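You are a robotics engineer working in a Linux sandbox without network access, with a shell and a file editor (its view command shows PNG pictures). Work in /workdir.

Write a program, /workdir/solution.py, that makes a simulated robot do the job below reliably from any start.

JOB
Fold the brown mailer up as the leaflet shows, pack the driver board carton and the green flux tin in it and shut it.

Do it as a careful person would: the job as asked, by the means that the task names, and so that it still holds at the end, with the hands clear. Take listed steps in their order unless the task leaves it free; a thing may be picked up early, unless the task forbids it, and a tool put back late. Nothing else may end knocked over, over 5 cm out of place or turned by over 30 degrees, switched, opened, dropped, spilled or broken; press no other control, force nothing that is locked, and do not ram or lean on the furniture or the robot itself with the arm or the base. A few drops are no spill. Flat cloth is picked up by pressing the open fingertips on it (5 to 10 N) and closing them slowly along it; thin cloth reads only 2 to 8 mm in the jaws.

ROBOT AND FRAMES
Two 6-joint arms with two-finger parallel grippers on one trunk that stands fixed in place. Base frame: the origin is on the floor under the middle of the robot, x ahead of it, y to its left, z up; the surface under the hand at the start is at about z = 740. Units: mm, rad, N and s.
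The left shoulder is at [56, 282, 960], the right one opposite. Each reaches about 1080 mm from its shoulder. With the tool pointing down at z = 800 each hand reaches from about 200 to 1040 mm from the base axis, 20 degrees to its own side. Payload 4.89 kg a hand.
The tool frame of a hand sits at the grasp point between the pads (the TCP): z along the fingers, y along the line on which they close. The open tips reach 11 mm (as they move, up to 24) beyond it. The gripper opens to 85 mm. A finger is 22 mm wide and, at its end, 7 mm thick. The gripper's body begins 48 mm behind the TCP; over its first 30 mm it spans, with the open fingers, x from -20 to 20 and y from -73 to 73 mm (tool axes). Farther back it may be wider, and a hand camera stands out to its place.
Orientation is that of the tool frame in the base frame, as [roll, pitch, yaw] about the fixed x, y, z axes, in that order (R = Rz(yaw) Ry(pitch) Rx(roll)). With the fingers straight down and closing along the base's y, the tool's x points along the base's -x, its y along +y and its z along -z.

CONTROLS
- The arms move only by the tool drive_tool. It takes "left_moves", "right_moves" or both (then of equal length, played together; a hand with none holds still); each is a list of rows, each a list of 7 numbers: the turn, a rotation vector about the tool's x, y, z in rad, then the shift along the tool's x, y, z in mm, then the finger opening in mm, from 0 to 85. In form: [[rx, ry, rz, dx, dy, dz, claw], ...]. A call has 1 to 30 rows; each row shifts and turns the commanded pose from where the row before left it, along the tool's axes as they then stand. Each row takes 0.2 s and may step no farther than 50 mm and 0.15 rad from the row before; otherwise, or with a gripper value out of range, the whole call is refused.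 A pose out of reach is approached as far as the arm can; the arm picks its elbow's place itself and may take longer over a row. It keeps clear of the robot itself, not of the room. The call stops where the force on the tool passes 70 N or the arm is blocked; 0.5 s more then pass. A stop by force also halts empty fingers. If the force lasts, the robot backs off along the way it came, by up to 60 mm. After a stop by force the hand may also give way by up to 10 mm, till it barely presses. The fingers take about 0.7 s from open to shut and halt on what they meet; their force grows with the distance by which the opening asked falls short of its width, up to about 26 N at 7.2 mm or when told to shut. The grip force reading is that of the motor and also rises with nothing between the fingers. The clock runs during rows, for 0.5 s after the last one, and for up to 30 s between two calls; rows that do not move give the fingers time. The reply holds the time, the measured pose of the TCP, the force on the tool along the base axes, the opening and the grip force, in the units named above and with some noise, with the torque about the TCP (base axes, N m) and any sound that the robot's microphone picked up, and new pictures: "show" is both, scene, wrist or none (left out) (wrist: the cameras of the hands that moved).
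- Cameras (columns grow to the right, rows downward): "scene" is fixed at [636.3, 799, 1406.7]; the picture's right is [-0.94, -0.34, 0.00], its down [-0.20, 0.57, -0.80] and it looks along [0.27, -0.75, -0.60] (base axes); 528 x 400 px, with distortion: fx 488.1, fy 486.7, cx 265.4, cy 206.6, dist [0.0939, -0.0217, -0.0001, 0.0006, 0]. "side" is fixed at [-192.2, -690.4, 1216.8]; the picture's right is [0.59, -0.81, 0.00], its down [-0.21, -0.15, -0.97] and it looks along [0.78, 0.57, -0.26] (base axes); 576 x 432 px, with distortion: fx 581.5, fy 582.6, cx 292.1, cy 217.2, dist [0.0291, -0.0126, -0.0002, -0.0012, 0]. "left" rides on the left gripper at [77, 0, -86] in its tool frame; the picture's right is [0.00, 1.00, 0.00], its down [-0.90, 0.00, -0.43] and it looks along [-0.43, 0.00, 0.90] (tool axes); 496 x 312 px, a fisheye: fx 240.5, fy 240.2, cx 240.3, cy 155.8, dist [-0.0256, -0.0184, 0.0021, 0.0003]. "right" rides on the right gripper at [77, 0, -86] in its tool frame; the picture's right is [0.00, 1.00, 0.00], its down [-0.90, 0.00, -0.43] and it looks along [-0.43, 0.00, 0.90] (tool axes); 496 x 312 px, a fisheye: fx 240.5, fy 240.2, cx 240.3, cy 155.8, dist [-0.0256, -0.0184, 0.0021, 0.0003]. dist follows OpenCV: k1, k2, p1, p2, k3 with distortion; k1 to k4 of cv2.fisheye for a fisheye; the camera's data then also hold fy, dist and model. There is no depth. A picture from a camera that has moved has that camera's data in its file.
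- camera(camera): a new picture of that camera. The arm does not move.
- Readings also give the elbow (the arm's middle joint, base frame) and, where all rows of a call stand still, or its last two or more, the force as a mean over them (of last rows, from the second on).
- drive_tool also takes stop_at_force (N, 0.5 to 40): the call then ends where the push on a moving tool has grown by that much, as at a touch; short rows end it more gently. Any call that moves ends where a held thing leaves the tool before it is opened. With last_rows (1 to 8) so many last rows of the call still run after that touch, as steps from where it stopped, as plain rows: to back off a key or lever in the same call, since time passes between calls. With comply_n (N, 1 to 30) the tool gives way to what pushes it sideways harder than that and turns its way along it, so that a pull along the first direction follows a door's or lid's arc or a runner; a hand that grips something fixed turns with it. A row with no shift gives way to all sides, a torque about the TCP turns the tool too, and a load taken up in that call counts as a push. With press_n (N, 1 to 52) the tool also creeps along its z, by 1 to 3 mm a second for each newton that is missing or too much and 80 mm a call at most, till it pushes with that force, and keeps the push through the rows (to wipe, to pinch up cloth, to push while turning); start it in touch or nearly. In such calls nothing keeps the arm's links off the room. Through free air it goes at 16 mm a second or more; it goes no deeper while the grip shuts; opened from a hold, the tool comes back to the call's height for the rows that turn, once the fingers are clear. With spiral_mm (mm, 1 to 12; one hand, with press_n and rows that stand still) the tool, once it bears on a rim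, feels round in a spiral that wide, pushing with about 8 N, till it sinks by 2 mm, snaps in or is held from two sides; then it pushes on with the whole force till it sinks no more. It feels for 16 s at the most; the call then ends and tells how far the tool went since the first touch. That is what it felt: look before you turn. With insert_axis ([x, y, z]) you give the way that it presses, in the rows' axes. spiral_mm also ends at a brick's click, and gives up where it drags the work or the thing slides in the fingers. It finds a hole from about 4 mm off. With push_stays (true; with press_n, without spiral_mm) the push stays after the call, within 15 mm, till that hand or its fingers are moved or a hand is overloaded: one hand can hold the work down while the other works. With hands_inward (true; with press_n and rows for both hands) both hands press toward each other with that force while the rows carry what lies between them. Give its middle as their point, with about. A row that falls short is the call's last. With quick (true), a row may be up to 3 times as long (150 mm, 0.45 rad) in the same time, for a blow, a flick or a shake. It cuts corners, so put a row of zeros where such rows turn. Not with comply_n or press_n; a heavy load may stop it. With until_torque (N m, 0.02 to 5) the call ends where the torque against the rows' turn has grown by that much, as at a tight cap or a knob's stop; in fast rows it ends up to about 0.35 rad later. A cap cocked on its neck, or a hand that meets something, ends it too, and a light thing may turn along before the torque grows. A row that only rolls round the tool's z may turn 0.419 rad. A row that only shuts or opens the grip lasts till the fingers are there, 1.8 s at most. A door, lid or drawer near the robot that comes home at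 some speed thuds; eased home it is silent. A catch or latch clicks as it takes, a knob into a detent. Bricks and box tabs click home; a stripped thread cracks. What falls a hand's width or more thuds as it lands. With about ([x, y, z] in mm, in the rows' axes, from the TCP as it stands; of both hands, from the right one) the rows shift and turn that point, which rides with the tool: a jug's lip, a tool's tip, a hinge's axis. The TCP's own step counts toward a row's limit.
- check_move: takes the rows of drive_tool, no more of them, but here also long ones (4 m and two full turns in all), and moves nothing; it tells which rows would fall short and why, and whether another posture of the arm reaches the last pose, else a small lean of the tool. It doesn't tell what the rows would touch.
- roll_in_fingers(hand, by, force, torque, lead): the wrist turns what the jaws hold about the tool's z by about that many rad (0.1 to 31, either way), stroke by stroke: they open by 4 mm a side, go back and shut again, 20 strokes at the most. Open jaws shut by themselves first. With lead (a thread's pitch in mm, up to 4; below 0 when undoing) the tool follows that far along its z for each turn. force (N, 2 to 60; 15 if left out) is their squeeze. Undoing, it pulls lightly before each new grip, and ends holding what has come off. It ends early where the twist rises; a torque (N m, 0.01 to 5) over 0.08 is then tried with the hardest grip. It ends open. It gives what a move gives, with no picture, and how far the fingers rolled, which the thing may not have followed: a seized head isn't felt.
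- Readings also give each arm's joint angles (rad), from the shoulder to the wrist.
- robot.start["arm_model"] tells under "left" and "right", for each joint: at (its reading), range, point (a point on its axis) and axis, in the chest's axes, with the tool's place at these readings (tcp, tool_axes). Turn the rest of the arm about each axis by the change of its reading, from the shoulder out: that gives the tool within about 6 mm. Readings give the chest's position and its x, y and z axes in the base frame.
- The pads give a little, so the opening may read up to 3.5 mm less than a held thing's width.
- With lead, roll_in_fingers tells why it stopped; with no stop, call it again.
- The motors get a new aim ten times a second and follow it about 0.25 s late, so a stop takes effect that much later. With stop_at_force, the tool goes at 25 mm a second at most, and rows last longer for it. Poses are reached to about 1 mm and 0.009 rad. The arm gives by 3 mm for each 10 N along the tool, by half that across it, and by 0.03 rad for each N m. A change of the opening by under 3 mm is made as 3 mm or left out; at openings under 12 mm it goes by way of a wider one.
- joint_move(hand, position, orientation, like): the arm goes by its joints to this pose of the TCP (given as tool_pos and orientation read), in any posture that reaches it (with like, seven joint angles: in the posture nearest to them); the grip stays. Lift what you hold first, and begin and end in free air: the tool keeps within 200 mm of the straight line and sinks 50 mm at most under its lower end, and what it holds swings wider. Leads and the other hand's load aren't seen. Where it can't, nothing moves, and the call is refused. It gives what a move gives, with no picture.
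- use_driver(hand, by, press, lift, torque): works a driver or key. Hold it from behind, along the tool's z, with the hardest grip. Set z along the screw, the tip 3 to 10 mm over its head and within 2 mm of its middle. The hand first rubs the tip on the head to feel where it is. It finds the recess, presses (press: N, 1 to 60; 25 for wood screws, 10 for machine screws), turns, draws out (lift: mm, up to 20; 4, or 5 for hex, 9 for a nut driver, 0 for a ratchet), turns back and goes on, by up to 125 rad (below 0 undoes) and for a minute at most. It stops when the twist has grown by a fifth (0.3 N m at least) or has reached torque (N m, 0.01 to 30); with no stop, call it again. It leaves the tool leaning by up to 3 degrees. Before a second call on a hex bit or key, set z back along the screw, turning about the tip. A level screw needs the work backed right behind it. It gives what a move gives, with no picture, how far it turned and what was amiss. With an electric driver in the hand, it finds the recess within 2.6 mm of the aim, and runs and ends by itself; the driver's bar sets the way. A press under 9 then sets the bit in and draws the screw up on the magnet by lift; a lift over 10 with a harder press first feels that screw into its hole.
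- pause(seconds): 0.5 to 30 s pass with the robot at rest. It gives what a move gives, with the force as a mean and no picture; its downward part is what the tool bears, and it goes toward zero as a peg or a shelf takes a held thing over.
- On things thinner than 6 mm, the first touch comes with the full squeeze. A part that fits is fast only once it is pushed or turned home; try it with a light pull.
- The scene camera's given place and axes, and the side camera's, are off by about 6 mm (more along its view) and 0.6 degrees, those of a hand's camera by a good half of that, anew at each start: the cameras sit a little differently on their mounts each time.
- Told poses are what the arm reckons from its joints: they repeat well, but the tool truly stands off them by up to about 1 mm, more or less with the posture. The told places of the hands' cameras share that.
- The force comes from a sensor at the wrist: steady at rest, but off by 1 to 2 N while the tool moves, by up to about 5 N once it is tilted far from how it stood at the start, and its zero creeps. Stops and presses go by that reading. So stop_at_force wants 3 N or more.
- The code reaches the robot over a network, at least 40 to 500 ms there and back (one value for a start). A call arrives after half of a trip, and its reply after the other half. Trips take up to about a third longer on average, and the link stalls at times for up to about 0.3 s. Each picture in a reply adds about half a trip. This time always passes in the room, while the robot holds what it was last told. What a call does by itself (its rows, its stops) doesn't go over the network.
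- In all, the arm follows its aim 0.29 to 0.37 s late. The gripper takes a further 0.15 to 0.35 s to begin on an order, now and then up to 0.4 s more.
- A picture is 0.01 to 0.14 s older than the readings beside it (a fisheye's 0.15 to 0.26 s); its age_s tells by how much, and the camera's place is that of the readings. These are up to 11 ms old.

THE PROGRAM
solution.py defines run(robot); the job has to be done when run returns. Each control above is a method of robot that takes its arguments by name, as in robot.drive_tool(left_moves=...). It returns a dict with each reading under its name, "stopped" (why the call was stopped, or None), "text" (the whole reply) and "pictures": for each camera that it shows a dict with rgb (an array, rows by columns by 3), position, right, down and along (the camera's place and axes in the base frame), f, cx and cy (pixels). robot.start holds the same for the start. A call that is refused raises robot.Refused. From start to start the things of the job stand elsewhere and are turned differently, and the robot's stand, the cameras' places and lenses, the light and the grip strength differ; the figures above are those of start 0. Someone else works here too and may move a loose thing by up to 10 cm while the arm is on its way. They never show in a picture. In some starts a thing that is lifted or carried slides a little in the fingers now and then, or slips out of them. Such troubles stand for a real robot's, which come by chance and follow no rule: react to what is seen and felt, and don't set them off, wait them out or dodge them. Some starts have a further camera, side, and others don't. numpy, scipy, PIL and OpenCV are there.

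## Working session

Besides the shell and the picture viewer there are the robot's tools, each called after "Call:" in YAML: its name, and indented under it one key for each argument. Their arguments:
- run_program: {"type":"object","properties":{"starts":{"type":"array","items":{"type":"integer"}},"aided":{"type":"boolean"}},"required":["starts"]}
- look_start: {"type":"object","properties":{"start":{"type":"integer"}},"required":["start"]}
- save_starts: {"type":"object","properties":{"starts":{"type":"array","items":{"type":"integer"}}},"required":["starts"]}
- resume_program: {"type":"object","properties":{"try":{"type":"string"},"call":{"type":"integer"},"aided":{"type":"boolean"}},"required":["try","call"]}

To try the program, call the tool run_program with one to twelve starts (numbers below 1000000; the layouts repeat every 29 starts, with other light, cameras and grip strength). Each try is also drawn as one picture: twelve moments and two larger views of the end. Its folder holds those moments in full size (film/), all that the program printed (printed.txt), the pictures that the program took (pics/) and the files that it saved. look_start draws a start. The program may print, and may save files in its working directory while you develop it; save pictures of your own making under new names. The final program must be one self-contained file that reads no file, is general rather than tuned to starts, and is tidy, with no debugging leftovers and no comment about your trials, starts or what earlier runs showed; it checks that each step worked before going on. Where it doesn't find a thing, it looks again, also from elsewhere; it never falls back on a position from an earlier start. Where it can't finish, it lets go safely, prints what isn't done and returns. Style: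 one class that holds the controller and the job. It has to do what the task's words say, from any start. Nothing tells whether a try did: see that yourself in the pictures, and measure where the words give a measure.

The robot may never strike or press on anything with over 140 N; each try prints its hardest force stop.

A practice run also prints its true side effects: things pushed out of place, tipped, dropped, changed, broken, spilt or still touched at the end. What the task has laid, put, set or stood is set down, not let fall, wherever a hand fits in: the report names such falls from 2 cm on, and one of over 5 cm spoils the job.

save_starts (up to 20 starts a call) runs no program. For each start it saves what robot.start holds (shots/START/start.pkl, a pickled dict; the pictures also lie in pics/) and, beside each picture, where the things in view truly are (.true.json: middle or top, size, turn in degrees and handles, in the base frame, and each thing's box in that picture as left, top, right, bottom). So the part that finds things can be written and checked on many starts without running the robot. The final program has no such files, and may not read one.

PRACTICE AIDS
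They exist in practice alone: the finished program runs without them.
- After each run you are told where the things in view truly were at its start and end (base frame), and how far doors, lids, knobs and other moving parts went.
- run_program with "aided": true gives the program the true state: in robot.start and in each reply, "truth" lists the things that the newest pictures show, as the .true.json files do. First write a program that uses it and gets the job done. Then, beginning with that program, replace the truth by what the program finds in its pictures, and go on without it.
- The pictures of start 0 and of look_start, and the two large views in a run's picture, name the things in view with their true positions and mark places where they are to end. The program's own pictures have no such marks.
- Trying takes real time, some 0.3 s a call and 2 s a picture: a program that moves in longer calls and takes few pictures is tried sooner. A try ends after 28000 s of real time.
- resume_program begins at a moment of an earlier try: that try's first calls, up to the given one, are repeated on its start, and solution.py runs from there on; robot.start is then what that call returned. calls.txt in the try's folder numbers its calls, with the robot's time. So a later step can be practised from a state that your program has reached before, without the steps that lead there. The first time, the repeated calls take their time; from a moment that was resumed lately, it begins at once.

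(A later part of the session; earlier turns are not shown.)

Call:
run_program:
  starts: [5018,5019,5021,5023,5024,5025,5027,5028,5032,5033,5035,5037]

```text
start 5018: the program ran to its end; ended at 632 s after 243 calls; force stops 0; side effects: none; picture: runs/063_start5018/film.png
truly, at the start (base frame, mm): brown mailer middle [710.0, 229.0, 741.0], turned -106.0 degrees; driver board carton middle [798.0, -104.0, 748.0], turned 108.0 degrees; brown mailer inside top [714.0, 228.0, 743.0], turned -106.0 degrees; green flux tin middle [921.0, 0.0, 748.0], turned 95.0 degrees; brown mailer right inner wall middle [657.0, 50.0, 741.0], turned to 0.0 degrees (shut 90.0, open 0.0); duster middle [699.0, -276.0, 757.0], its own corners [[765.0, -186.0, 741.0], [799.0, -281.0, 746.0], [630.0, -288.0, 749.0], [645.0, -199.0, 741.0]], 25% lying open; brown mailer right wall top middle [666.0, 81.0, 741.0], turned to 0.0 degrees (shut 90.0, open 0.0); brown mailer right outer wall middle [675.0, 112.0, 741.0], turned to -0.0 degrees (shut 90.0, open 0.0); brown mailer right front ear middle [597.0, 143.0, 741.0], turned to -0.0 degrees (shut 90.0, open 0.0); brown mailer left front ear middle [662.0, 363.0, 741.0], turned to -0.0 degrees (shut 90.0, open 0.0); brown mailer front wall middle [628.0, 253.0, 741.0], turned to 0.0 degrees (shut 90.0, open 0.0); brown mailer right back ear middle [758.0, 95.0, 741.0], turned to 0.0 degrees (shut 90.0, open 0.0); brown mailer left outer wall middle [745.0, 347.0, 741.0], turned to -0.0 degrees (shut 90.0, open 0.0); brown mailer left wall top middle [754.0, 378.0, 741.0], turned to 0.0 degrees (shut 90.0, open 0.0); brown mailer left inner wall middle [763.0, 408.0, 741.0], turned to 0.0 degrees (shut 90.0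, open 0.0); brown mailer right lid wing middle [844.0, 82.0, 741.0], turned to 0.0 degrees (shut 90.0, open 0.0)
truly, at the end (base frame, mm): brown mailer middle [686.0, 186.0, 741.0], turned -90.0 degrees; driver board carton middle [686.0, 222.0, 751.0], turned -1.0 degrees; brown mailer inside top [690.0, 186.0, 743.0], turned -90.0 degrees; green flux tin middle [686.0, 150.0, 751.0], turned 65.0 degrees; brown mailer left wall top middle [686.0, 276.0, 799.0], turned to 92.1 degrees (shut 90.0, open 0.0); brown mailer right wall top middle [686.0, 96.0, 799.0], turned to 91.6 degrees (shut 90.0, open 0.0); brown mailer left front ear middle [654.0, 276.0, 770.0], turned to 89.5 degrees (shut 90.0, open 0.0); brown mailer right front ear middle [654.0, 96.0, 770.0], turned to 89.5 degrees (shut 90.0, open 0.0); brown mailer left outer wall middle [686.0, 279.0, 771.0], turned to 89.5 degrees (shut 90.0, open 0.0); brown mailer right outer wall middle [686.0, 92.0, 771.0], turned to 89.5 degrees (shut 90.0, open 0.0); brown mailer left lid wing middle [686.0, 266.0, 776.0], turned to 96.1 degrees (shut 90.0, open 0.0); brown mailer left inner wall middle [686.0, 272.0, 771.0], turned to 87.2 degrees (shut 90.0, open 0.0); brown mailer right inner wall middle [686.0, 99.0, 771.0], turned to 87.7 degrees (shut 90.0, open 0.0); brown mailer right lid wing middle [686.0, 107.0, 776.0], turned to 98.7 degrees (shut 90.0, open 0.0); brown mailer left back ear middle [717.0, 276.0, 769.0], turned to 89.5 degrees (shut 90.0, open 0.0); brown mailer right back ear middle [717.0, 96.0, 769.0], turned to 89.5 degrees (shut 90.0, open 0.0)
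truly, parts that move: brown mailer right inner wall turns from 90 (shut) to 0 (open) degrees: 0 at the start, 0 to 107.8 on the way, 87.7 at the end; brown mailer right wall top turns from 90 (shut) to 0 (open) degrees: 0 at the start, -1.4 to 98.7 on the way, 91.6 at the end; brown mailer right outer wall turns from 90 (shut) to 0 (open) degrees: -0 at the start, -0.1 to 90.4 on the way, 89.5 at the end; brown mailer right front ear turns from 90 (shut) to 0 (open) degrees: -0 at the start, -52.7 to 154.5 on the way, 89.5 at the end; brown mailer left front ear turns from 90 (shut) to 0 (open) degrees: -0 at the start, -52.7 to 157.3 on the way, 89.5 at the end; brown mailer front wall turns from 90 (shut) to 0 (open) degrees: 0 at the start, -2.4 to 153.2 on the way, 89.1 at the end; brown mailer right back ear turns from 90 (shut) to 0 (open) degrees: 0 at the start, -54.9 to 149.3 on the way, 89.5 at the end; brown mailer left outer wall turns from 90 (shut) to 0 (open) degrees: -0 at the start, -0 to 90.3 on the way, 89.5 at the end
Trying again, as the driver board carton is not in the fingers.
The mailer is folded, packed and shut.

start 5019: the program ran to its end; ended at 636 s after 232 calls; force stops 0; side effects: none; picture: runs/063_start5019/film.png
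truly, at the start (base frame, mm): brown mailer middle [771.0, 81.0, 741.0], turned -117.0 degrees; driver board carton middle [798.0, -214.0, 748.0], turned 175.0 degrees; brown mailer inside top [774.0, 79.0, 743.0], turned -117.0 degrees; green flux tin middle [919.0, -272.0, 748.0], turned -114.0 degrees; brown mailer front wall middle [695.0, 120.0, 741.0], turned to 0.0 degrees (shut 90.0, open 0.0); brown mailer right front ear middle [643.0, 17.0, 741.0], turned to -0.0 degrees (shut 90.0, open 0.0); brown mailer left front ear middle [748.0, 221.0, 741.0], turned to -0.0 degrees (shut 90.0, open 0.0); brown mailer right outer wall middle [715.0, -28.0, 741.0], turned to -0.0 degrees (shut 90.0, open 0.0); duster middle [749.0, -376.0, 757.0], its own corners [[815.0, -286.0, 741.0], [849.0, -381.0, 746.0], [680.0, -388.0, 749.0], [695.0, -299.0, 741.0]], 25% lying open; brown mailer right wall top middle [700.0, -57.0, 741.0], turned to 0.0 degrees (shut 90.0, open 0.0); brown mailer right inner wall middle [685.0, -85.0, 741.0], turned to 0.0 degrees (shut 90.0, open 0.0); brown mailer left outer wall middle [827.0, 190.0, 741.0], turned to -0.0 degrees (shut 90.0, open 0.0); brown mailer left wall top middle [841.0, 219.0, 741.0], turned to 0.0 degrees (shut 90.0, open 0.0); brown mailer back wall middle [847.0, 42.0, 741.0], turned to -0.0 degrees (shut 90.0, open 0.0); brown mailer right back ear middle [793.0, -60.0, 741.0], turned to 0.0 degrees (shut 90.0, open 0.0); brown mailer left inner wall middle [856.0, 247.0, 741.0], turned to 0.0 degrees (shut 90.0, open 0.0)
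truly, at the end (base frame, mm): brown mailer middle [733.0, 183.0, 741.0], turned -89.0 degrees; driver board carton middle [733.0, 220.0, 751.0], turned -180.0 degrees; brown mailer inside top [737.0, 183.0, 743.0], turned -89.0 degrees; green flux tin middle [735.0, 148.0, 751.0], turned -81.0 degrees; brown mailer left wall top middle [731.0, 274.0, 799.0], turned to 92.1 degrees (shut 90.0, open 0.0); brown mailer right wall top middle [734.0, 93.0, 799.0], turned to 92.0 degrees (shut 90.0, open 0.0); brown mailer left front ear middle [699.0, 273.0, 770.0], turned to 89.5 degrees (shut 90.0, open 0.0); brown mailer right front ear middle [702.0, 93.0, 770.0], turned to 89.5 degrees (shut 90.0, open 0.0); brown mailer right outer wall middle [734.0, 90.0, 771.0], turned to 89.5 degrees (shut 90.0, open 0.0); brown mailer left outer wall middle [731.0, 277.0, 771.0], turned to 89.5 degrees (shut 90.0, open 0.0); brown mailer left lid wing middle [732.0, 263.0, 776.0], turned to 95.9 degrees (shut 90.0, open 0.0); brown mailer right lid wing middle [734.0, 104.0, 776.0], turned to 97.2 degrees (shut 90.0, open 0.0); brown mailer left inner wall middle [732.0, 270.0, 771.0], turned to 87.2 degrees (shut 90.0, open 0.0); brown mailer right inner wall middle [734.0, 97.0, 771.0], turned to 87.3 degrees (shut 90.0, open 0.0); brown mailer right back ear middle [765.0, 94.0, 769.0], turned to 89.5 degrees (shut 90.0, open 0.0); brown mailer left back ear middle [762.0, 274.0, 769.0], turned to 89.5 degrees (shut 90.0, open 0.0)
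truly, parts that move: brown mailer front wall turns from 90 (shut) to 0 (open) degrees: 0 at the start, -2.2 to 152.1 on the way, 89.1 at the end; brown mailer right front ear turns from 90 (shut) to 0 (open) degrees: -0 at the start, -48.9 to 153.4 on the way, 89.5 at the end; brown mailer left front ear turns from 90 (shut) to 0 (open) degrees: -0 at the start, -48.9 to 157.4 on the way, 89.5 at the end; brown mailer right outer wall turns from 90 (shut) to 0 (open) degrees: -0 at the start, -0.1 to 90.4 on the way, 89.5 at the end; brown mailer right wall top turns from 90 (shut) to 0 (open) degrees: 0 at the start, -1.3 to 98.7 on the way, 92 at the end; brown mailer right inner wall turns from 90 (shut) to 0 (open) degrees: 0 at the start, 0 to 104.5 on the way, 87.3 at the end; brown mailer left outer wall turns from 90 (shut) to 0 (open) degrees: -0 at the start, -0 to 90.3 on the way, 89.5 at the end; brown mailer left wall top turns from 90 (shut) to 0 (open) degrees: 0 at the start, 0 to 99.2 on the way, 92.1 at the end
The mailer is folded, packed and shut.

start 5021: the program ran to its end; ended at 650 s after 251 calls; force stops 0; side effects: none; picture: runs/063_start5021/film.png
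truly, at the start (base frame, mm): brown mailer middle [805.0, 206.0, 741.0], turned -146.0 degrees; driver board carton middle [703.0, -70.0, 748.0], turned 106.0 degrees; brown mailer inside top [807.0, 203.0, 743.0], turned -146.0 degrees; green flux tin middle [880.0, -169.0, 748.0], turned 62.0 degrees; brown mailer right front ear middle [662.0, 211.0, 741.0], turned to -0.0 degrees (shut 90.0, open 0.0); brown mailer front wall middle [757.0, 277.0, 741.0], turned to 0.0 degrees (shut 90.0, open 0.0); brown mailer right outer wall middle [703.0, 137.0, 741.0], turned to -0.0 degrees (shut 90.0, open 0.0); duster middle [699.0, -276.0, 757.0], its own corners [[765.0, -186.0, 741.0], [799.0, -281.0, 746.0], [630.0, -288.0, 749.0], [645.0, -199.0, 741.0]], 25% lying open; brown mailer right wall top middle [677.0, 119.0, 741.0], turned to 0.0 degrees (shut 90.0, open 0.0); brown mailer right inner wall middle [650.0, 101.0, 741.0], turned to 0.0 degrees (shut 90.0, open 0.0); brown mailer left front ear middle [852.0, 340.0, 741.0], turned to -0.0 degrees (shut 90.0, open 0.0); brown mailer right back ear middle [757.0, 72.0, 741.0], turned to 0.0 degrees (shut 90.0, open 0.0); brown mailer left outer wall middle [906.0, 275.0, 741.0], turned to -0.0 degrees (shut 90.0, open 0.0); brown mailer back wall middle [853.0, 135.0, 741.0], turned to -0.0 degrees (shut 90.0, open 0.0); green wax stick middle [890.0, -240.0, 775.0], turned -90.0 degrees; brown mailer left wall top middle [933.0, 293.0, 741.0], turned to 0.0 degrees (shut 90.0, open 0.0)
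truly, at the end (base frame, mm): brown mailer middle [685.0, 186.0, 741.0], turned -90.0 degrees; driver board carton middle [686.0, 221.0, 751.0], turned -1.0 degrees; brown mailer inside top [689.0, 186.0, 743.0], turned -90.0 degrees; green flux tin middle [685.0, 150.0, 751.0], turned 92.0 degrees; brown mailer left wall top middle [685.0, 276.0, 799.0], turned to 91.7 degrees (shut 90.0, open 0.0); brown mailer right wall top middle [685.0, 96.0, 799.0], turned to 91.2 degrees (shut 90.0, open 0.0); brown mailer left front ear middle [653.0, 276.0, 770.0], turned to 89.5 degrees (shut 90.0, open 0.0); brown mailer right front ear middle [653.0, 96.0, 770.0], turned to 89.5 degrees (shut 90.0, open 0.0); brown mailer left outer wall middle [685.0, 279.0, 771.0], turned to 89.5 degrees (shut 90.0, open 0.0); brown mailer right outer wall middle [685.0, 92.0, 771.0], turned to 89.5 degrees (shut 90.0, open 0.0); brown mailer left lid wing middle [685.0, 265.0, 776.0], turned to 97.8 degrees (shut 90.0, open 0.0); brown mailer left inner wall middle [685.0, 272.0, 771.0], turned to 87.6 degrees (shut 90.0, open 0.0); brown mailer right inner wall middle [685.0, 99.0, 771.0], turned to 88.1 degrees (shut 90.0, open 0.0); brown mailer right lid wing middle [685.0, 107.0, 776.0], turned to 98.5 degrees (shut 90.0, open 0.0); brown mailer left back ear middle [716.0, 276.0, 769.0], turned to 89.5 degrees (shut 90.0, open 0.0); brown mailer right back ear middle [716.0, 96.0, 769.0], turned to 89.5 degrees (shut 90.0, open 0.0)
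truly, parts that move: brown mailer right front ear turns from 90 (shut) to 0 (open) degrees: -0 at the start, -47.3 to 152.9 on the way, 89.5 at the end; brown mailer front wall turns from 90 (shut) to 0 (open) degrees: 0 at the start, -2.4 to 151.7 on the way, 89.1 at the end; brown mailer right outer wall turns from 90 (shut) to 0 (open) degrees: -0 at the start, -0.1 to 90.4 on the way, 89.5 at the end; brown mailer right wall top turns from 90 (shut) to 0 (open) degrees: 0 at the start, -1.3 to 98.5 on the way, 91.2 at the end; brown mailer right inner wall turns from 90 (shut) to 0 (open) degrees: 0 at the start, 0 to 108.8 on the way, 88.1 at the end; brown mailer left front ear turns from 90 (shut) to 0 (open) degrees: -0 at the start, -47.3 to 156.2 on the way, 89.5 at the end; brown mailer right back ear turns from 90 (shut) to 0 (open) degrees: 0 at the start, -42.9 to 152.6 on the way, 89.5 at the end; brown mailer left outer wall turns from 90 (shut) to 0 (open) degrees: -0 at the start, -0 to 90.3 on the way, 89.5 at the end
The mailer is folded, packed and shut.

start 5023: the program ran to its end; ended at 620 s after 246 calls; force stops 0; side effects: none; picture: runs/063_start5023/film.png
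truly, at the start (base frame, mm): brown mailer middle [730.0, 256.0, 741.0], turned -108.0 degrees; driver board carton middle [731.0, -113.0, 748.0], turned 2.0 degrees; brown mailer inside top [734.0, 255.0, 743.0], turned -108.0 degrees; green flux tin middle [879.0, -75.0, 748.0], turned 126.0 degrees; brown mailer left front ear middle [686.0, 392.0, 741.0], turned to -0.0 degrees (shut 90.0, open 0.0); brown mailer front wall middle [649.0, 283.0, 741.0], turned to 0.0 degrees (shut 90.0, open 0.0); brown mailer left outer wall middle [768.0, 373.0, 741.0], turned to -0.0 degrees (shut 90.0, open 0.0); brown mailer left wall top middle [778.0, 403.0, 741.0], turned to 0.0 degrees (shut 90.0, open 0.0); duster middle [699.0, -276.0, 757.0], its own corners [[765.0, -186.0, 741.0], [799.0, -281.0, 746.0], [630.0, -288.0, 749.0], [645.0, -199.0, 741.0]], 25% lying open; brown mailer left inner wall middle [788.0, 434.0, 741.0], turned to 0.0 degrees (shut 90.0, open 0.0); brown mailer left back ear middle [846.0, 339.0, 741.0], turned to 0.0 degrees (shut 90.0, open 0.0); brown mailer right front ear middle [614.0, 174.0, 741.0], turned to -0.0 degrees (shut 90.0, open 0.0); brown mailer back wall middle [811.0, 230.0, 741.0], turned to -0.0 degrees (shut 90.0, open 0.0); brown mailer right inner wall middle [672.0, 79.0, 741.0], turned to 0.0 degrees (shut 90.0, open 0.0); brown mailer right outer wall middle [692.0, 140.0, 741.0], turned to -0.0 degrees (shut 90.0, open 0.0); brown mailer right wall top middle [681.0, 109.0, 741.0], turned to 0.0 degrees (shut 90.0, open 0.0)
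truly, at the end (base frame, mm): brown mailer middle [687.0, 185.0, 741.0], turned -90.0 degrees; driver board carton middle [687.0, 222.0, 751.0], turned -1.0 degrees; brown mailer inside top [691.0, 185.0, 743.0], turned -90.0 degrees; green flux tin middle [688.0, 150.0, 751.0], turned 97.0 degrees; brown mailer right wall top middle [687.0, 94.0, 799.0], turned to 91.3 degrees (shut 90.0, open 0.0); brown mailer left wall top middle [687.0, 275.0, 799.0], turned to 91.7 degrees (shut 90.0, open 0.0); brown mailer right front ear middle [655.0, 94.0, 770.0], turned to 89.5 degrees (shut 90.0, open 0.0); brown mailer left front ear middle [655.0, 275.0, 770.0], turned to 89.5 degrees (shut 90.0, open 0.0); brown mailer right outer wall middle [687.0, 91.0, 771.0], turned to 89.5 degrees (shut 90.0, open 0.0); brown mailer left outer wall middle [687.0, 278.0, 771.0], turned to 89.5 degrees (shut 90.0, open 0.0); brown mailer right lid wing middle [688.0, 105.0, 776.0], turned to 96.8 degrees (shut 90.0, open 0.0); brown mailer right inner wall middle [687.0, 98.0, 771.0], turned to 88.0 degrees (shut 90.0, open 0.0); brown mailer left lid wing middle [687.0, 265.0, 776.0], turned to 95.7 degrees (shut 90.0, open 0.0); brown mailer left inner wall middle [687.0, 271.0, 771.0], turned to 87.6 degrees (shut 90.0, open 0.0); brown mailer right back ear middle [718.0, 95.0, 769.0], turned to 89.5 degrees (shut 90.0, open 0.0); brown mailer left back ear middle [718.0, 275.0, 769.0], turned to 89.5 degrees (shut 90.0, open 0.0)
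truly, parts that move: brown mailer left front ear turns from 90 (shut) to 0 (open) degrees: -0 at the start, -50.6 to 154.6 on the way, 89.5 at the end; brown mailer front wall turns from 90 (shut) to 0 (open) degrees: 0 at the start, -2.5 to 152.6 on the way, 89.1 at the end; brown mailer left outer wall turns from 90 (shut) to 0 (open) degrees: -0 at the start, -0 to 90.3 on the way, 89.5 at the end; brown mailer left wall top turns from 90 (shut) to 0 (open) degrees: 0 at the start, 0 to 99 on the way, 91.7 at the end; brown mailer left inner wall turns from 90 (shut) to 0 (open) degrees: 0 at the start, 0 to 108.9 on the way, 87.6 at the end; brown mailer left back ear turns from 90 (shut) to 0 (open) degrees: 0 at the start, -40.7 to 155.3 on the way, 89.5 at the end; brown mailer right front ear turns from 90 (shut) to 0 (open) degrees: -0 at the start, -50.6 to 152.6 on the way, 89.5 at the end; brown mailer back wall turns from 90 (shut) to 0 (open) degrees: -0 at the start, -0.8 to 151.9 on the way, 91.3 at the end
Trying again, as the driver board carton is not in the fingers.
The mailer is folded, packed and shut.

start 5024: the program ran to its end; ended at 670 s after 245 calls; force stops 0; side effects: none; picture: runs/063_start5024/film.png
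truly, at the start (base frame, mm): brown mailer middle [797.0, 158.0, 741.0], turned -55.0 degrees; driver board carton middle [670.0, -90.0, 748.0], turned -116.0 degrees; brown mailer inside top [800.0, 160.0, 743.0], turned -55.0 degrees; green flux tin middle [819.0, -199.0, 748.0], turned -2.0 degrees; brown mailer left wall top middle [708.0, 285.0, 741.0], turned to 0.0 degrees (shut 90.0, open 0.0); brown mailer left outer wall middle [726.0, 258.0, 741.0], turned to -0.0 degrees (shut 90.0, open 0.0); brown mailer left front ear middle [662.0, 203.0, 741.0], turned to -0.0 degrees (shut 90.0, open 0.0); brown mailer left inner wall middle [689.0, 310.0, 741.0], turned to 0.0 degrees (shut 90.0, open 0.0); brown mailer left back ear middle [799.0, 300.0, 741.0], turned to 0.0 degrees (shut 90.0, open 0.0); duster middle [700.0, -376.0, 757.0], its own corners [[765.0, -286.0, 741.0], [800.0, -381.0, 746.0], [630.0, -388.0, 749.0], [645.0, -299.0, 741.0]], 25% lying open; brown mailer front wall middle [727.0, 109.0, 741.0], turned to 0.0 degrees (shut 90.0, open 0.0); brown mailer back wall middle [867.0, 208.0, 741.0], turned to -0.0 degrees (shut 90.0, open 0.0); brown mailer right front ear middle [795.0, 16.0, 741.0], turned to -0.0 degrees (shut 90.0, open 0.0); brown mailer left lid wing middle [876.0, 341.0, 741.0], turned to 0.0 degrees (shut 90.0, open 0.0); green wax stick middle [890.0, -340.0, 775.0], turned -90.0 degrees; brown mailer lid middle [935.0, 256.0, 741.0], turned to -0.0 degrees (shut 90.0, open 0.0)
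truly, at the end (base frame, mm): brown mailer middle [685.0, 186.0, 741.0], turned -90.0 degrees; driver board carton middle [684.0, 223.0, 751.0], turned -180.0 degrees; brown mailer inside top [689.0, 186.0, 743.0], turned -90.0 degrees; green flux tin middle [686.0, 152.0, 751.0], turned -15.0 degrees; brown mailer left wall top middle [685.0, 276.0, 799.0], turned to 92.0 degrees (shut 90.0, open 0.0); brown mailer right wall top middle [686.0, 96.0, 799.0], turned to 91.6 degrees (shut 90.0, open 0.0); brown mailer left front ear middle [653.0, 276.0, 770.0], turned to 89.5 degrees (shut 90.0, open 0.0); brown mailer right front ear middle [654.0, 96.0, 770.0], turned to 89.5 degrees (shut 90.0, open 0.0); brown mailer left outer wall middle [685.0, 279.0, 771.0], turned to 89.5 degrees (shut 90.0, open 0.0); brown mailer right outer wall middle [686.0, 92.0, 771.0], turned to 89.5 degrees (shut 90.0, open 0.0); brown mailer left lid wing middle [685.0, 265.0, 776.0], turned to 97.1 degrees (shut 90.0, open 0.0); brown mailer left inner wall middle [685.0, 272.0, 771.0], turned to 87.3 degrees (shut 90.0, open 0.0); brown mailer right lid wing middle [686.0, 107.0, 776.0], turned to 97.4 degrees (shut 90.0, open 0.0); brown mailer right inner wall middle [686.0, 100.0, 771.0], turned to 87.7 degrees (shut 90.0, open 0.0); brown mailer left back ear middle [716.0, 276.0, 769.0], turned to 89.5 degrees (shut 90.0, open 0.0); brown mailer right back ear middle [717.0, 96.0, 769.0], turned to 89.5 degrees (shut 90.0, open 0.0)
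truly, parts that move: brown mailer left wall top turns from 90 (shut) to 0 (open) degrees: 0 at the start, 0 to 99.1 on the way, 92 at the end; brown mailer left outer wall turns from 90 (shut) to 0 (open) degrees: -0 at the start, -0 to 90.3 on the way, 89.5 at the end; brown mailer left front ear turns from 90 (shut) to 0 (open) degrees: -0 at the start, -38.6 to 155.7 on the way, 89.5 at the end; brown mailer left inner wall turns from 90 (shut) to 0 (open) degrees: 0 at the start, 0 to 106.7 on the way, 87.3 at the end; brown mailer left back ear turns from 90 (shut) to 0 (open) degrees: 0 at the start, -44.3 to 152.3 on the way, 89.5 at the end; brown mailer front wall turns from 90 (shut) to 0 (open) degrees: 0 at the start, -2.3 to 149.5 on the way, 89.1 at the end; brown mailer back wall turns from 90 (shut) to 0 (open) degrees: -0 at the start, -0.9 to 152.8 on the way, 91.3 at the end; brown mailer right front ear turns from 90 (shut) to 0 (open) degrees: -0 at the start, -38.6 to 153.9 on the way, 89.5 at the end
The mailer is folded, packed and shut.

start 5025: the program ran to its end; ended at 768 s after 281 calls; force stops 0; side effects: none; picture: runs/063_start5025/film.png
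truly, at the start (base frame, mm): brown mailer middle [770.0, 260.0, 741.0], turned -118.0 degrees; driver board carton middle [930.0, -110.0, 748.0], turned -118.0 degrees; brown mailer inside top [773.0, 258.0, 743.0], turned -118.0 degrees; green flux tin middle [720.0, -13.0, 748.0], turned -56.0 degrees; brown mailer left front ear middle [750.0, 401.0, 741.0], turned to -0.0 degrees (shut 90.0, open 0.0); brown mailer front wall middle [695.0, 300.0, 741.0], turned to 0.0 degrees (shut 90.0, open 0.0); brown mailer left outer wall middle [827.0, 368.0, 741.0], turned to -0.0 degrees (shut 90.0, open 0.0); brown mailer left wall top middle [843.0, 396.0, 741.0], turned to 0.0 degrees (shut 90.0, open 0.0); brown mailer left inner wall middle [858.0, 424.0, 741.0], turned to 0.0 degrees (shut 90.0, open 0.0); brown mailer right front ear middle [641.0, 198.0, 741.0], turned to -0.0 degrees (shut 90.0, open 0.0); brown mailer left back ear middle [898.0, 321.0, 741.0], turned to 0.0 degrees (shut 90.0, open 0.0); brown mailer back wall middle [845.0, 219.0, 741.0], turned to -0.0 degrees (shut 90.0, open 0.0); brown mailer right outer wall middle [712.0, 152.0, 741.0], turned to -0.0 degrees (shut 90.0, open 0.0); brown mailer right wall top middle [697.0, 123.0, 741.0], turned to 0.0 degrees (shut 90.0, open 0.0); brown mailer right back ear middle [790.0, 119.0, 741.0], turned to 0.0 degrees (shut 90.0, open 0.0)
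truly, at the end (base frame, mm): brown mailer middle [686.0, 184.0, 741.0], turned -90.0 degrees; driver board carton middle [686.0, 222.0, 751.0], turned -180.0 degrees; brown mailer inside top [690.0, 184.0, 743.0], turned -90.0 degrees; green flux tin middle [687.0, 150.0, 751.0], turned -79.0 degrees; brown mailer right wall top middle [685.0, 94.0, 799.0], turned to 91.3 degrees (shut 90.0, open 0.0); brown mailer left wall top middle [686.0, 274.0, 800.0], turned to 89.1 degrees (shut 90.0, open 0.0); brown mailer right front ear middle [653.0, 94.0, 770.0], turned to 89.5 degrees (shut 90.0, open 0.0); brown mailer left front ear middle [654.0, 274.0, 770.0], turned to 89.5 degrees (shut 90.0, open 0.0); brown mailer right outer wall middle [685.0, 90.0, 771.0], turned to 89.5 degrees (shut 90.0, open 0.0); brown mailer left outer wall middle [686.0, 277.0, 771.0], turned to 89.5 degrees (shut 90.0, open 0.0); brown mailer right lid wing middle [685.0, 105.0, 776.0], turned to 97.2 degrees (shut 90.0, open 0.0); brown mailer right inner wall middle [685.0, 98.0, 771.0], turned to 88.0 degrees (shut 90.0, open 0.0); brown mailer left lid wing middle [686.0, 264.0, 776.0], turned to 95.1 degrees (shut 90.0, open 0.0); brown mailer left inner wall middle [686.0, 270.0, 771.0], turned to 90.2 degrees (shut 90.0, open 0.0); brown mailer right back ear middle [716.0, 94.0, 769.0], turned to 89.5 degrees (shut 90.0, open 0.0); brown mailer left back ear middle [717.0, 274.0, 769.0], turned to 89.5 degrees (shut 90.0, open 0.0)
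truly, parts that move: brown mailer left front ear turns from 90 (shut) to 0 (open) degrees: -0 at the start, -53.3 to 156.1 on the way, 89.5 at the end; brown mailer front wall turns from 90 (shut) to 0 (open) degrees: 0 at the start, -2.5 to 153.4 on the way, 89.1 at the end; brown mailer left outer wall turns from 90 (shut) to 0 (open) degrees: -0 at the start, -0 to 90.3 on the way, 89.5 at the end; brown mailer left wall top turns from 90 (shut) to 0 (open) degrees: 0 at the start, 0 to 99 on the way, 89.1 at the end; brown mailer left inner wall turns from 90 (shut) to 0 (open) degrees: 0 at the start, 0 to 108.5 on the way, 90.2 at the end; brown mailer right front ear turns from 90 (shut) to 0 (open) degrees: -0 at the start, -53.3 to 155.3 on the way, 89.5 at the end; brown mailer left back ear turns from 90 (shut) to 0 (open) degrees: 0 at the start, -58.8 to 152.3 on the way, 89.5 at the end; brown mailer back wall turns from 90 (shut) to 0 (open) degrees: -0 at the start, -0.8 to 157.1 on the way, 91.3 at the end
Trying again, as the driver board carton is not in the fingers.
The mailer is folded, packed and shut.

start 5027: the program ran to its end; ended at 680 s after 269 calls; force stops 0; side effects: none; picture: runs/063_start5027/film.png
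truly, at the start (base frame, mm): brown mailer middle [851.0, 157.0, 741.0], turned 74.0 degrees; driver board carton middle [685.0, -52.0, 748.0], turned 135.0 degrees; brown mailer inside top [848.0, 158.0, 743.0], turned 74.0 degrees; green flux tin middle [949.0, -81.0, 748.0], turned -13.0 degrees; brown mailer tuck flap middle [611.0, 224.0, 741.0], turned to -0.0 degrees (shut 90.0, open 0.0); brown mailer right lid wing middle [715.0, 302.0, 741.0], turned to 0.0 degrees (shut 90.0, open 0.0); brown mailer lid middle [688.0, 202.0, 741.0], turned to -0.0 degrees (shut 90.0, open 0.0); duster middle [699.0, -326.0, 757.0], its own corners [[765.0, -236.0, 741.0], [799.0, -331.0, 746.0], [630.0, -338.0, 749.0], [645.0, -249.0, 741.0]], 25% lying open; brown mailer right back ear middle [801.0, 290.0, 741.0], turned to 0.0 degrees (shut 90.0, open 0.0); brown mailer back wall middle [769.0, 180.0, 741.0], turned to -0.0 degrees (shut 90.0, open 0.0); brown mailer left lid wing middle [660.0, 103.0, 741.0], turned to 0.0 degrees (shut 90.0, open 0.0); green wax stick middle [890.0, -290.0, 775.0], turned -90.0 degrees; brown mailer right outer wall middle [884.0, 275.0, 741.0], turned to -0.0 degrees (shut 90.0, open 0.0); brown mailer left back ear middle [740.0, 69.0, 741.0], turned to 0.0 degrees (shut 90.0, open 0.0); brown mailer right wall top middle [893.0, 306.0, 741.0], turned to 0.0 degrees (shut 90.0, open 0.0); brown mailer right inner wall middle [901.0, 337.0, 741.0], turned to 0.0 degrees (shut 90.0, open 0.0)
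truly, at the end (base frame, mm): brown mailer middle [684.0, 187.0, 741.0], turned -90.0 degrees; driver board carton middle [685.0, 225.0, 751.0], turned 180.0 degrees; brown mailer inside top [688.0, 187.0, 743.0], turned -90.0 degrees; green flux tin middle [683.0, 153.0, 751.0], turned -28.0 degrees; brown mailer left wall top middle [683.0, 278.0, 799.0], turned to 92.3 degrees (shut 90.0, open 0.0); brown mailer right wall top middle [684.0, 97.0, 799.0], turned to 90.8 degrees (shut 90.0, open 0.0); brown mailer left front ear middle [651.0, 277.0, 770.0], turned to 89.5 degrees (shut 90.0, open 0.0); brown mailer right front ear middle [652.0, 97.0, 770.0], turned to 89.5 degrees (shut 90.0, open 0.0); brown mailer left outer wall middle [683.0, 281.0, 771.0], turned to 89.5 degrees (shut 90.0, open 0.0); brown mailer right outer wall middle [684.0, 94.0, 771.0], turned to 89.5 degrees (shut 90.0, open 0.0); brown mailer left lid wing middle [684.0, 267.0, 776.0], turned to 95.3 degrees (shut 90.0, open 0.0); brown mailer left inner wall middle [683.0, 274.0, 771.0], turned to 87.0 degrees (shut 90.0, open 0.0); brown mailer right inner wall middle [684.0, 101.0, 771.0], turned to 88.5 degrees (shut 90.0, open 0.0); brown mailer right lid wing middle [684.0, 108.0, 776.0], turned to 97.8 degrees (shut 90.0, open 0.0); brown mailer left back ear middle [714.0, 278.0, 769.0], turned to 89.5 degrees (shut 90.0, open 0.0); brown mailer right back ear middle [715.0, 97.0, 769.0], turned to 89.5 degrees (shut 90.0, open 0.0)
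truly, parts that move: brown mailer tuck flap turns from 90 (shut) to 0 (open) degrees: -0 at the start, -0.4 to 114.6 on the way, 88.5 at the end; brown mailer right lid wing turns from 90 (shut) to 0 (open) degrees: 0 at the start, 0 to 170.5 on the way, 97.8 at the end; brown mailer lid turns from 90 (shut) to 0 (open) degrees: -0 at the start, -7.7 to 91.1 on the way, 91.1 at the end; brown mailer right back ear turns from 90 (shut) to 0 (open) degrees: 0 at the start, -59.9 to 149.3 on the way, 89.5 at the end; brown mailer back wall turns from 90 (shut) to 0 (open) degrees: -0 at the start, -0.8 to 157.4 on the way, 91.3 at the end; brown mailer left lid wing turns from 90 (shut) to 0 (open) degrees: 0 at the start, 0 to 166.3 on the way, 95.3 at the end; brown mailer right outer wall turns from 90 (shut) to 0 (open) degrees: -0 at the start, -0.1 to 90.4 on the way, 89.5 at the end; brown mailer left back ear turns from 90 (shut) to 0 (open) degrees: 0 at the start, -59.9 to 148.8 on the way, 89.5 at the end
The mailer is folded, packed and shut.

start 5028: the program ran to its end; ended at 669 s after 220 calls; force stops 0; side effects: none; picture: runs/063_start5028/film.png
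truly, at the start (base frame, mm): brown mailer middle [724.0, 97.0, 741.0], turned -82.0 degrees; driver board carton middle [709.0, -199.0, 748.0], turned 130.0 degrees; brown mailer inside top [728.0, 97.0, 743.0], turned -82.0 degrees; green flux tin middle [955.0, -103.0, 748.0], turned 124.0 degrees; brown mailer left front ear middle [624.0, 198.0, 741.0], turned to -0.0 degrees (shut 90.0, open 0.0); brown mailer left inner wall middle [696.0, 281.0, 741.0], turned to 0.0 degrees (shut 90.0, open 0.0); duster middle [750.0, -376.0, 757.0], its own corners [[815.0, -286.0, 741.0], [850.0, -381.0, 746.0], [680.0, -388.0, 749.0], [695.0, -299.0, 741.0]], 25% lying open; brown mailer left wall top middle [701.0, 250.0, 741.0], turned to 0.0 degrees (shut 90.0, open 0.0); brown mailer left outer wall middle [706.0, 218.0, 741.0], turned to -0.0 degrees (shut 90.0, open 0.0); brown mailer left back ear middle [790.0, 223.0, 741.0], turned to 0.0 degrees (shut 90.0, open 0.0); brown mailer front wall middle [640.0, 84.0, 741.0], turned to -0.0 degrees (shut 90.0, open 0.0); green wax stick middle [940.0, -340.0, 775.0], turned -90.0 degrees; blue polishing block middle [940.0, -410.0, 766.0], turned -90.0 degrees; brown mailer back wall middle [809.0, 109.0, 741.0], turned to -0.0 degrees (shut 90.0, open 0.0); brown mailer left lid wing middle [877.0, 224.0, 741.0], turned to 0.0 degrees (shut 90.0, open 0.0); brown mailer right inner wall middle [751.0, -88.0, 741.0], turned to 0.0 degrees (shut 90.0, open 0.0)
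truly, at the end (base frame, mm): brown mailer middle [738.0, 185.0, 741.0], turned -90.0 degrees; driver board carton middle [737.0, 223.0, 751.0], turned -180.0 degrees; brown mailer inside top [742.0, 185.0, 743.0], turned -90.0 degrees; green flux tin middle [740.0, 149.0, 751.0], turned 109.0 degrees; brown mailer left wall top middle [738.0, 275.0, 799.0], turned to 91.7 degrees (shut 90.0, open 0.0); brown mailer right wall top middle [738.0, 95.0, 799.0], turned to 91.1 degrees (shut 90.0, open 0.0); brown mailer left front ear middle [706.0, 275.0, 770.0], turned to 89.5 degrees (shut 90.0, open 0.0); brown mailer right front ear middle [706.0, 95.0, 770.0], turned to 89.5 degrees (shut 90.0, open 0.0); brown mailer left outer wall middle [738.0, 278.0, 771.0], turned to 89.5 degrees (shut 90.0, open 0.0); brown mailer right outer wall middle [738.0, 91.0, 771.0], turned to 89.5 degrees (shut 90.0, open 0.0); brown mailer left lid wing middle [738.0, 265.0, 776.0], turned to 96.5 degrees (shut 90.0, open 0.0); brown mailer left inner wall middle [738.0, 271.0, 771.0], turned to 87.6 degrees (shut 90.0, open 0.0); brown mailer right lid wing middle [738.0, 105.0, 776.0], turned to 96.4 degrees (shut 90.0, open 0.0); brown mailer right inner wall middle [738.0, 99.0, 771.0], turned to 88.2 degrees (shut 90.0, open 0.0); brown mailer left back ear middle [769.0, 275.0, 769.0], turned to 89.5 degrees (shut 90.0, open 0.0); brown mailer right back ear middle [769.0, 95.0, 769.0], turned to 89.5 degrees (shut 90.0, open 0.0)
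truly, parts that move: brown mailer left front ear turns from 90 (shut) to 0 (open) degrees: -0 at the start, -49.7 to 156.6 on the way, 89.5 at the end; brown mailer left inner wall turns from 90 (shut) to 0 (open) degrees: 0 at the start, 0 to 106.8 on the way, 87.6 at the end; brown mailer left wall top turns from 90 (shut) to 0 (open) degrees: 0 at the start, 0 to 99.1 on the way, 91.7 at the end; brown mailer left outer wall turns from 90 (shut) to 0 (open) degrees: -0 at the start, -0 to 90.3 on the way, 89.5 at the end; brown mailer left back ear turns from 90 (shut) to 0 (open) degrees: 0 at the start, -44 to 152.8 on the way, 89.5 at the end; brown mailer front wall turns from 90 (shut) to 0 (open) degrees: -0 at the start, -2.5 to 152.3 on the way, 89.1 at the end; brown mailer back wall turns from 90 (shut) to 0 (open) degrees: -0 at the start, -0.7 to 152.8 on the way, 91.3 at the end; brown mailer left lid wing turns from 90 (shut) to 0 (open) degrees: 0 at the start, 0 to 166.6 on the way, 96.5 at the end
The mailer is folded, packed and shut.

start 5032: the program ran to its end; ended at 648 s after 270 calls; force stops 0; side effects: none; picture: runs/063_start5032/film.png
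truly, at the start (base frame, mm): brown mailer middle [746.0, 235.0, 741.0], turned -114.0 degrees; driver board carton middle [638.0, -20.0, 748.0], turned 72.0 degrees; brown mailer inside top [749.0, 233.0, 743.0], turned -114.0 degrees; green flux tin middle [747.0, -55.0, 748.0], turned 61.0 degrees; brown mailer right inner wall middle [670.0, 64.0, 741.0], turned to 0.0 degrees (shut 90.0, open 0.0); brown mailer front wall middle [668.0, 269.0, 741.0], turned to 0.0 degrees (shut 90.0, open 0.0); brown mailer left front ear middle [716.0, 374.0, 741.0], turned to -0.0 degrees (shut 90.0, open 0.0); brown mailer right wall top middle [683.0, 93.0, 741.0], turned to 0.0 degrees (shut 90.0, open 0.0); duster middle [699.0, -276.0, 757.0], its own corners [[765.0, -186.0, 741.0], [799.0, -281.0, 746.0], [630.0, -288.0, 749.0], [645.0, -199.0, 741.0]], 25% lying open; brown mailer right outer wall middle [696.0, 123.0, 741.0], turned to -0.0 degrees (shut 90.0, open 0.0); brown mailer right front ear middle [622.0, 164.0, 741.0], turned to -0.0 degrees (shut 90.0, open 0.0); brown mailer right back ear middle [776.0, 96.0, 741.0], turned to 0.0 degrees (shut 90.0, open 0.0); brown mailer left outer wall middle [796.0, 347.0, 741.0], turned to -0.0 degrees (shut 90.0, open 0.0); brown mailer left wall top middle [809.0, 376.0, 741.0], turned to 0.0 degrees (shut 90.0, open 0.0); brown mailer left inner wall middle [822.0, 405.0, 741.0], turned to 0.0 degrees (shut 90.0, open 0.0); brown mailer right lid wing middle [859.0, 71.0, 741.0], turned to 0.0 degrees (shut 90.0, open 0.0)
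truly, at the end (base frame, mm): brown mailer middle [684.0, 187.0, 741.0], turned -90.0 degrees; driver board carton middle [683.0, 223.0, 751.0], turned -1.0 degrees; brown mailer inside top [688.0, 187.0, 743.0], turned -90.0 degrees; green flux tin middle [685.0, 151.0, 751.0], turned 30.0 degrees; brown mailer right wall top middle [684.0, 96.0, 800.0], turned to 89.0 degrees (shut 90.0, open 0.0); brown mailer left wall top middle [683.0, 277.0, 799.0], turned to 92.2 degrees (shut 90.0, open 0.0); brown mailer right front ear middle [652.0, 96.0, 770.0], turned to 89.5 degrees (shut 90.0, open 0.0); brown mailer left front ear middle [651.0, 277.0, 770.0], turned to 89.5 degrees (shut 90.0, open 0.0); brown mailer right outer wall middle [684.0, 93.0, 771.0], turned to 89.5 degrees (shut 90.0, open 0.0); brown mailer left outer wall middle [683.0, 280.0, 771.0], turned to 89.5 degrees (shut 90.0, open 0.0); brown mailer right inner wall middle [684.0, 100.0, 771.0], turned to 90.3 degrees (shut 90.0, open 0.0); brown mailer right lid wing middle [684.0, 107.0, 776.0], turned to 96.7 degrees (shut 90.0, open 0.0); brown mailer left lid wing middle [684.0, 267.0, 776.0], turned to 95.6 degrees (shut 90.0, open 0.0); brown mailer left inner wall middle [683.0, 273.0, 771.0], turned to 87.1 degrees (shut 90.0, open 0.0); brown mailer right back ear middle [715.0, 97.0, 769.0], turned to 89.5 degrees (shut 90.0, open 0.0); brown mailer left back ear middle [714.0, 277.0, 769.0], turned to 89.5 degrees (shut 90.0, open 0.0)
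truly, parts that move: brown mailer right inner wall turns from 90 (shut) to 0 (open) degrees: 0 at the start, 0 to 108.9 on the way, 90.3 at the end; brown mailer front wall turns from 90 (shut) to 0 (open) degrees: 0 at the start, -2.3 to 151.1 on the way, 89.1 at the end; brown mailer left front ear turns from 90 (shut) to 0 (open) degrees: -0 at the start, -44.9 to 153.1 on the way, 89.5 at the end; brown mailer right wall top turns from 90 (shut) to 0 (open) degrees: 0 at the start, -1.4 to 98.2 on the way, 89 at the end; brown mailer right outer wall turns from 90 (shut) to 0 (open) degrees: -0 at the start, -0.1 to 90.4 on the way, 89.5 at the end; brown mailer right front ear turns from 90 (shut) to 0 (open) degrees: -0 at the start, -44.9 to 154.1 on the way, 89.5 at the end; brown mailer right back ear turns from 90 (shut) to 0 (open) degrees: 0 at the start, -44.1 to 150.8 on the way, 89.5 at the end; brown mailer left outer wall turns from 90 (shut) to 0 (open) degrees: -0 at the start, -0 to 90.3 on the way, 89.5 at the end
The mailer is folded, packed and shut.

start 5033: the program ran to its end; ended at 632 s after 258 calls; force stops 0; side effects: none; picture: runs/063_start5033/film.png
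truly, at the start (base frame, mm): brown mailer middle [738.0, 250.0, 741.0], turned -104.0 degrees; driver board carton middle [661.0, -45.0, 748.0], turned -84.0 degrees; brown mailer inside top [741.0, 249.0, 743.0], turned -104.0 degrees; green flux tin middle [810.0, 16.0, 748.0], turned -68.0 degrees; brown mailer left front ear middle [683.0, 382.0, 741.0], turned to -0.0 degrees (shut 90.0, open 0.0); brown mailer left outer wall middle [766.0, 369.0, 741.0], turned to -0.0 degrees (shut 90.0, open 0.0); brown mailer left wall top middle [774.0, 401.0, 741.0], turned to 0.0 degrees (shut 90.0, open 0.0); brown mailer front wall middle [655.0, 270.0, 741.0], turned to 0.0 degrees (shut 90.0, open 0.0); brown mailer left inner wall middle [782.0, 432.0, 741.0], turned to 0.0 degrees (shut 90.0, open 0.0); brown mailer right inner wall middle [694.0, 69.0, 741.0], turned to 0.0 degrees (shut 90.0, open 0.0); duster middle [699.0, -226.0, 757.0], its own corners [[765.0, -136.0, 741.0], [799.0, -231.0, 746.0], [630.0, -238.0, 749.0], [645.0, -149.0, 741.0]], 25% lying open; brown mailer right wall top middle [701.0, 100.0, 741.0], turned to 0.0 degrees (shut 90.0, open 0.0); brown mailer left back ear middle [846.0, 342.0, 741.0], turned to 0.0 degrees (shut 90.0, open 0.0); brown mailer right front ear middle [629.0, 159.0, 741.0], turned to -0.0 degrees (shut 90.0, open 0.0); brown mailer right outer wall middle [709.0, 131.0, 741.0], turned to -0.0 degrees (shut 90.0, open 0.0); brown mailer back wall middle [821.0, 230.0, 741.0], turned to -0.0 degrees (shut 90.0, open 0.0)
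truly, at the end (base frame, mm): brown mailer middle [686.0, 185.0, 741.0], turned -90.0 degrees; driver board carton middle [683.0, 224.0, 751.0], turned 179.0 degrees; brown mailer inside top [690.0, 185.0, 743.0], turned -90.0 degrees; green flux tin middle [687.0, 151.0, 751.0], turned -102.0 degrees; brown mailer right wall top middle [685.0, 95.0, 799.0], turned to 91.3 degrees (shut 90.0, open 0.0); brown mailer left wall top middle [687.0, 275.0, 799.0], turned to 91.7 degrees (shut 90.0, open 0.0); brown mailer right front ear middle [653.0, 95.0, 770.0], turned to 89.5 degrees (shut 90.0, open 0.0); brown mailer left front ear middle [655.0, 275.0, 770.0], turned to 89.5 degrees (shut 90.0, open 0.0); brown mailer right outer wall middle [685.0, 92.0, 771.0], turned to 89.5 degrees (shut 90.0, open 0.0); brown mailer left outer wall middle [687.0, 279.0, 771.0], turned to 89.5 degrees (shut 90.0, open 0.0); brown mailer right inner wall middle [685.0, 99.0, 771.0], turned to 88.0 degrees (shut 90.0, open 0.0); brown mailer right lid wing middle [686.0, 106.0, 776.0], turned to 98.8 degrees (shut 90.0, open 0.0); brown mailer left lid wing middle [687.0, 265.0, 776.0], turned to 96.9 degrees (shut 90.0, open 0.0); brown mailer left inner wall middle [687.0, 271.0, 771.0], turned to 87.6 degrees (shut 90.0, open 0.0); brown mailer right back ear middle [716.0, 95.0, 769.0], turned to 89.5 degrees (shut 90.0, open 0.0); brown mailer left back ear middle [718.0, 275.0, 769.0], turned to 89.5 degrees (shut 90.0, open 0.0)
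truly, parts that move: brown mailer left front ear turns from 90 (shut) to 0 (open) degrees: -0 at the start, -53 to 154.6 on the way, 89.5 at the end; brown mailer left outer wall turns from 90 (shut) to 0 (open) degrees: -0 at the start, -0 to 90.3 on the way, 89.5 at the end; brown mailer left wall top turns from 90 (shut) to 0 (open) degrees: 0 at the start, 0 to 99 on the way, 91.7 at the end; brown mailer front wall turns from 90 (shut) to 0 (open) degrees: 0 at the start, -2.4 to 153.3 on the way, 89.1 at the end; brown mailer left inner wall turns from 90 (shut) to 0 (open) degrees: 0 at the start, 0 to 107.9 on the way, 87.6 at the end; brown mailer right inner wall turns from 90 (shut) to 0 (open) degrees: 0 at the start, 0 to 108.9 on the way, 88 at the end; brown mailer right wall top turns from 90 (shut) to 0 (open) degrees: 0 at the start, -1.3 to 98.8 on the way, 91.3 at the end; brown mailer left back ear turns from 90 (shut) to 0 (open) degrees: 0 at the start, -47 to 155.7 on the way, 89.5 at the end
The mailer is folded, packed and shut.

start 5035: the program ran to its end; ended at 589 s after 228 calls; force stops 0; side effects: none; picture: runs/063_start5035/film.png
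truly, at the start (base frame, mm): brown mailer middle [797.0, 234.0, 741.0], turned -165.0 degrees; driver board carton middle [799.0, -185.0, 748.0], turned -116.0 degrees; brown mailer inside top [798.0, 230.0, 743.0], turned -165.0 degrees; green flux tin middle [899.0, -158.0, 748.0], turned 159.0 degrees; duster middle [749.0, -326.0, 757.0], its own corners [[815.0, -236.0, 741.0], [849.0, -331.0, 746.0], [680.0, -338.0, 749.0], [695.0, -249.0, 741.0]], 25% lying open; brown mailer right front ear middle [665.0, 287.0, 741.0], turned to -0.0 degrees (shut 90.0, open 0.0); brown mailer right wall top middle [647.0, 195.0, 741.0], turned to -0.0 degrees (shut 90.0, open 0.0); brown mailer right inner wall middle [616.0, 187.0, 741.0], turned to -0.0 degrees (shut 90.0, open 0.0); brown mailer right outer wall middle [678.0, 203.0, 741.0], turned to -0.0 degrees (shut 90.0, open 0.0); brown mailer right back ear middle [707.0, 124.0, 741.0], turned to 0.0 degrees (shut 90.0, open 0.0); brown mailer front wall middle [775.0, 317.0, 741.0], turned to 0.0 degrees (shut 90.0, open 0.0); brown mailer back wall middle [819.0, 151.0, 741.0], turned to -0.0 degrees (shut 90.0, open 0.0); brown mailer right lid wing middle [740.0, 43.0, 741.0], turned to 0.0 degrees (shut 90.0, open 0.0); green wax stick middle [940.0, -290.0, 775.0], turned -90.0 degrees; brown mailer left front ear middle [887.0, 345.0, 741.0], turned to -0.0 degrees (shut 90.0, open 0.0); brown mailer lid middle [840.0, 70.0, 741.0], turned to -0.0 degrees (shut 90.0, open 0.0)
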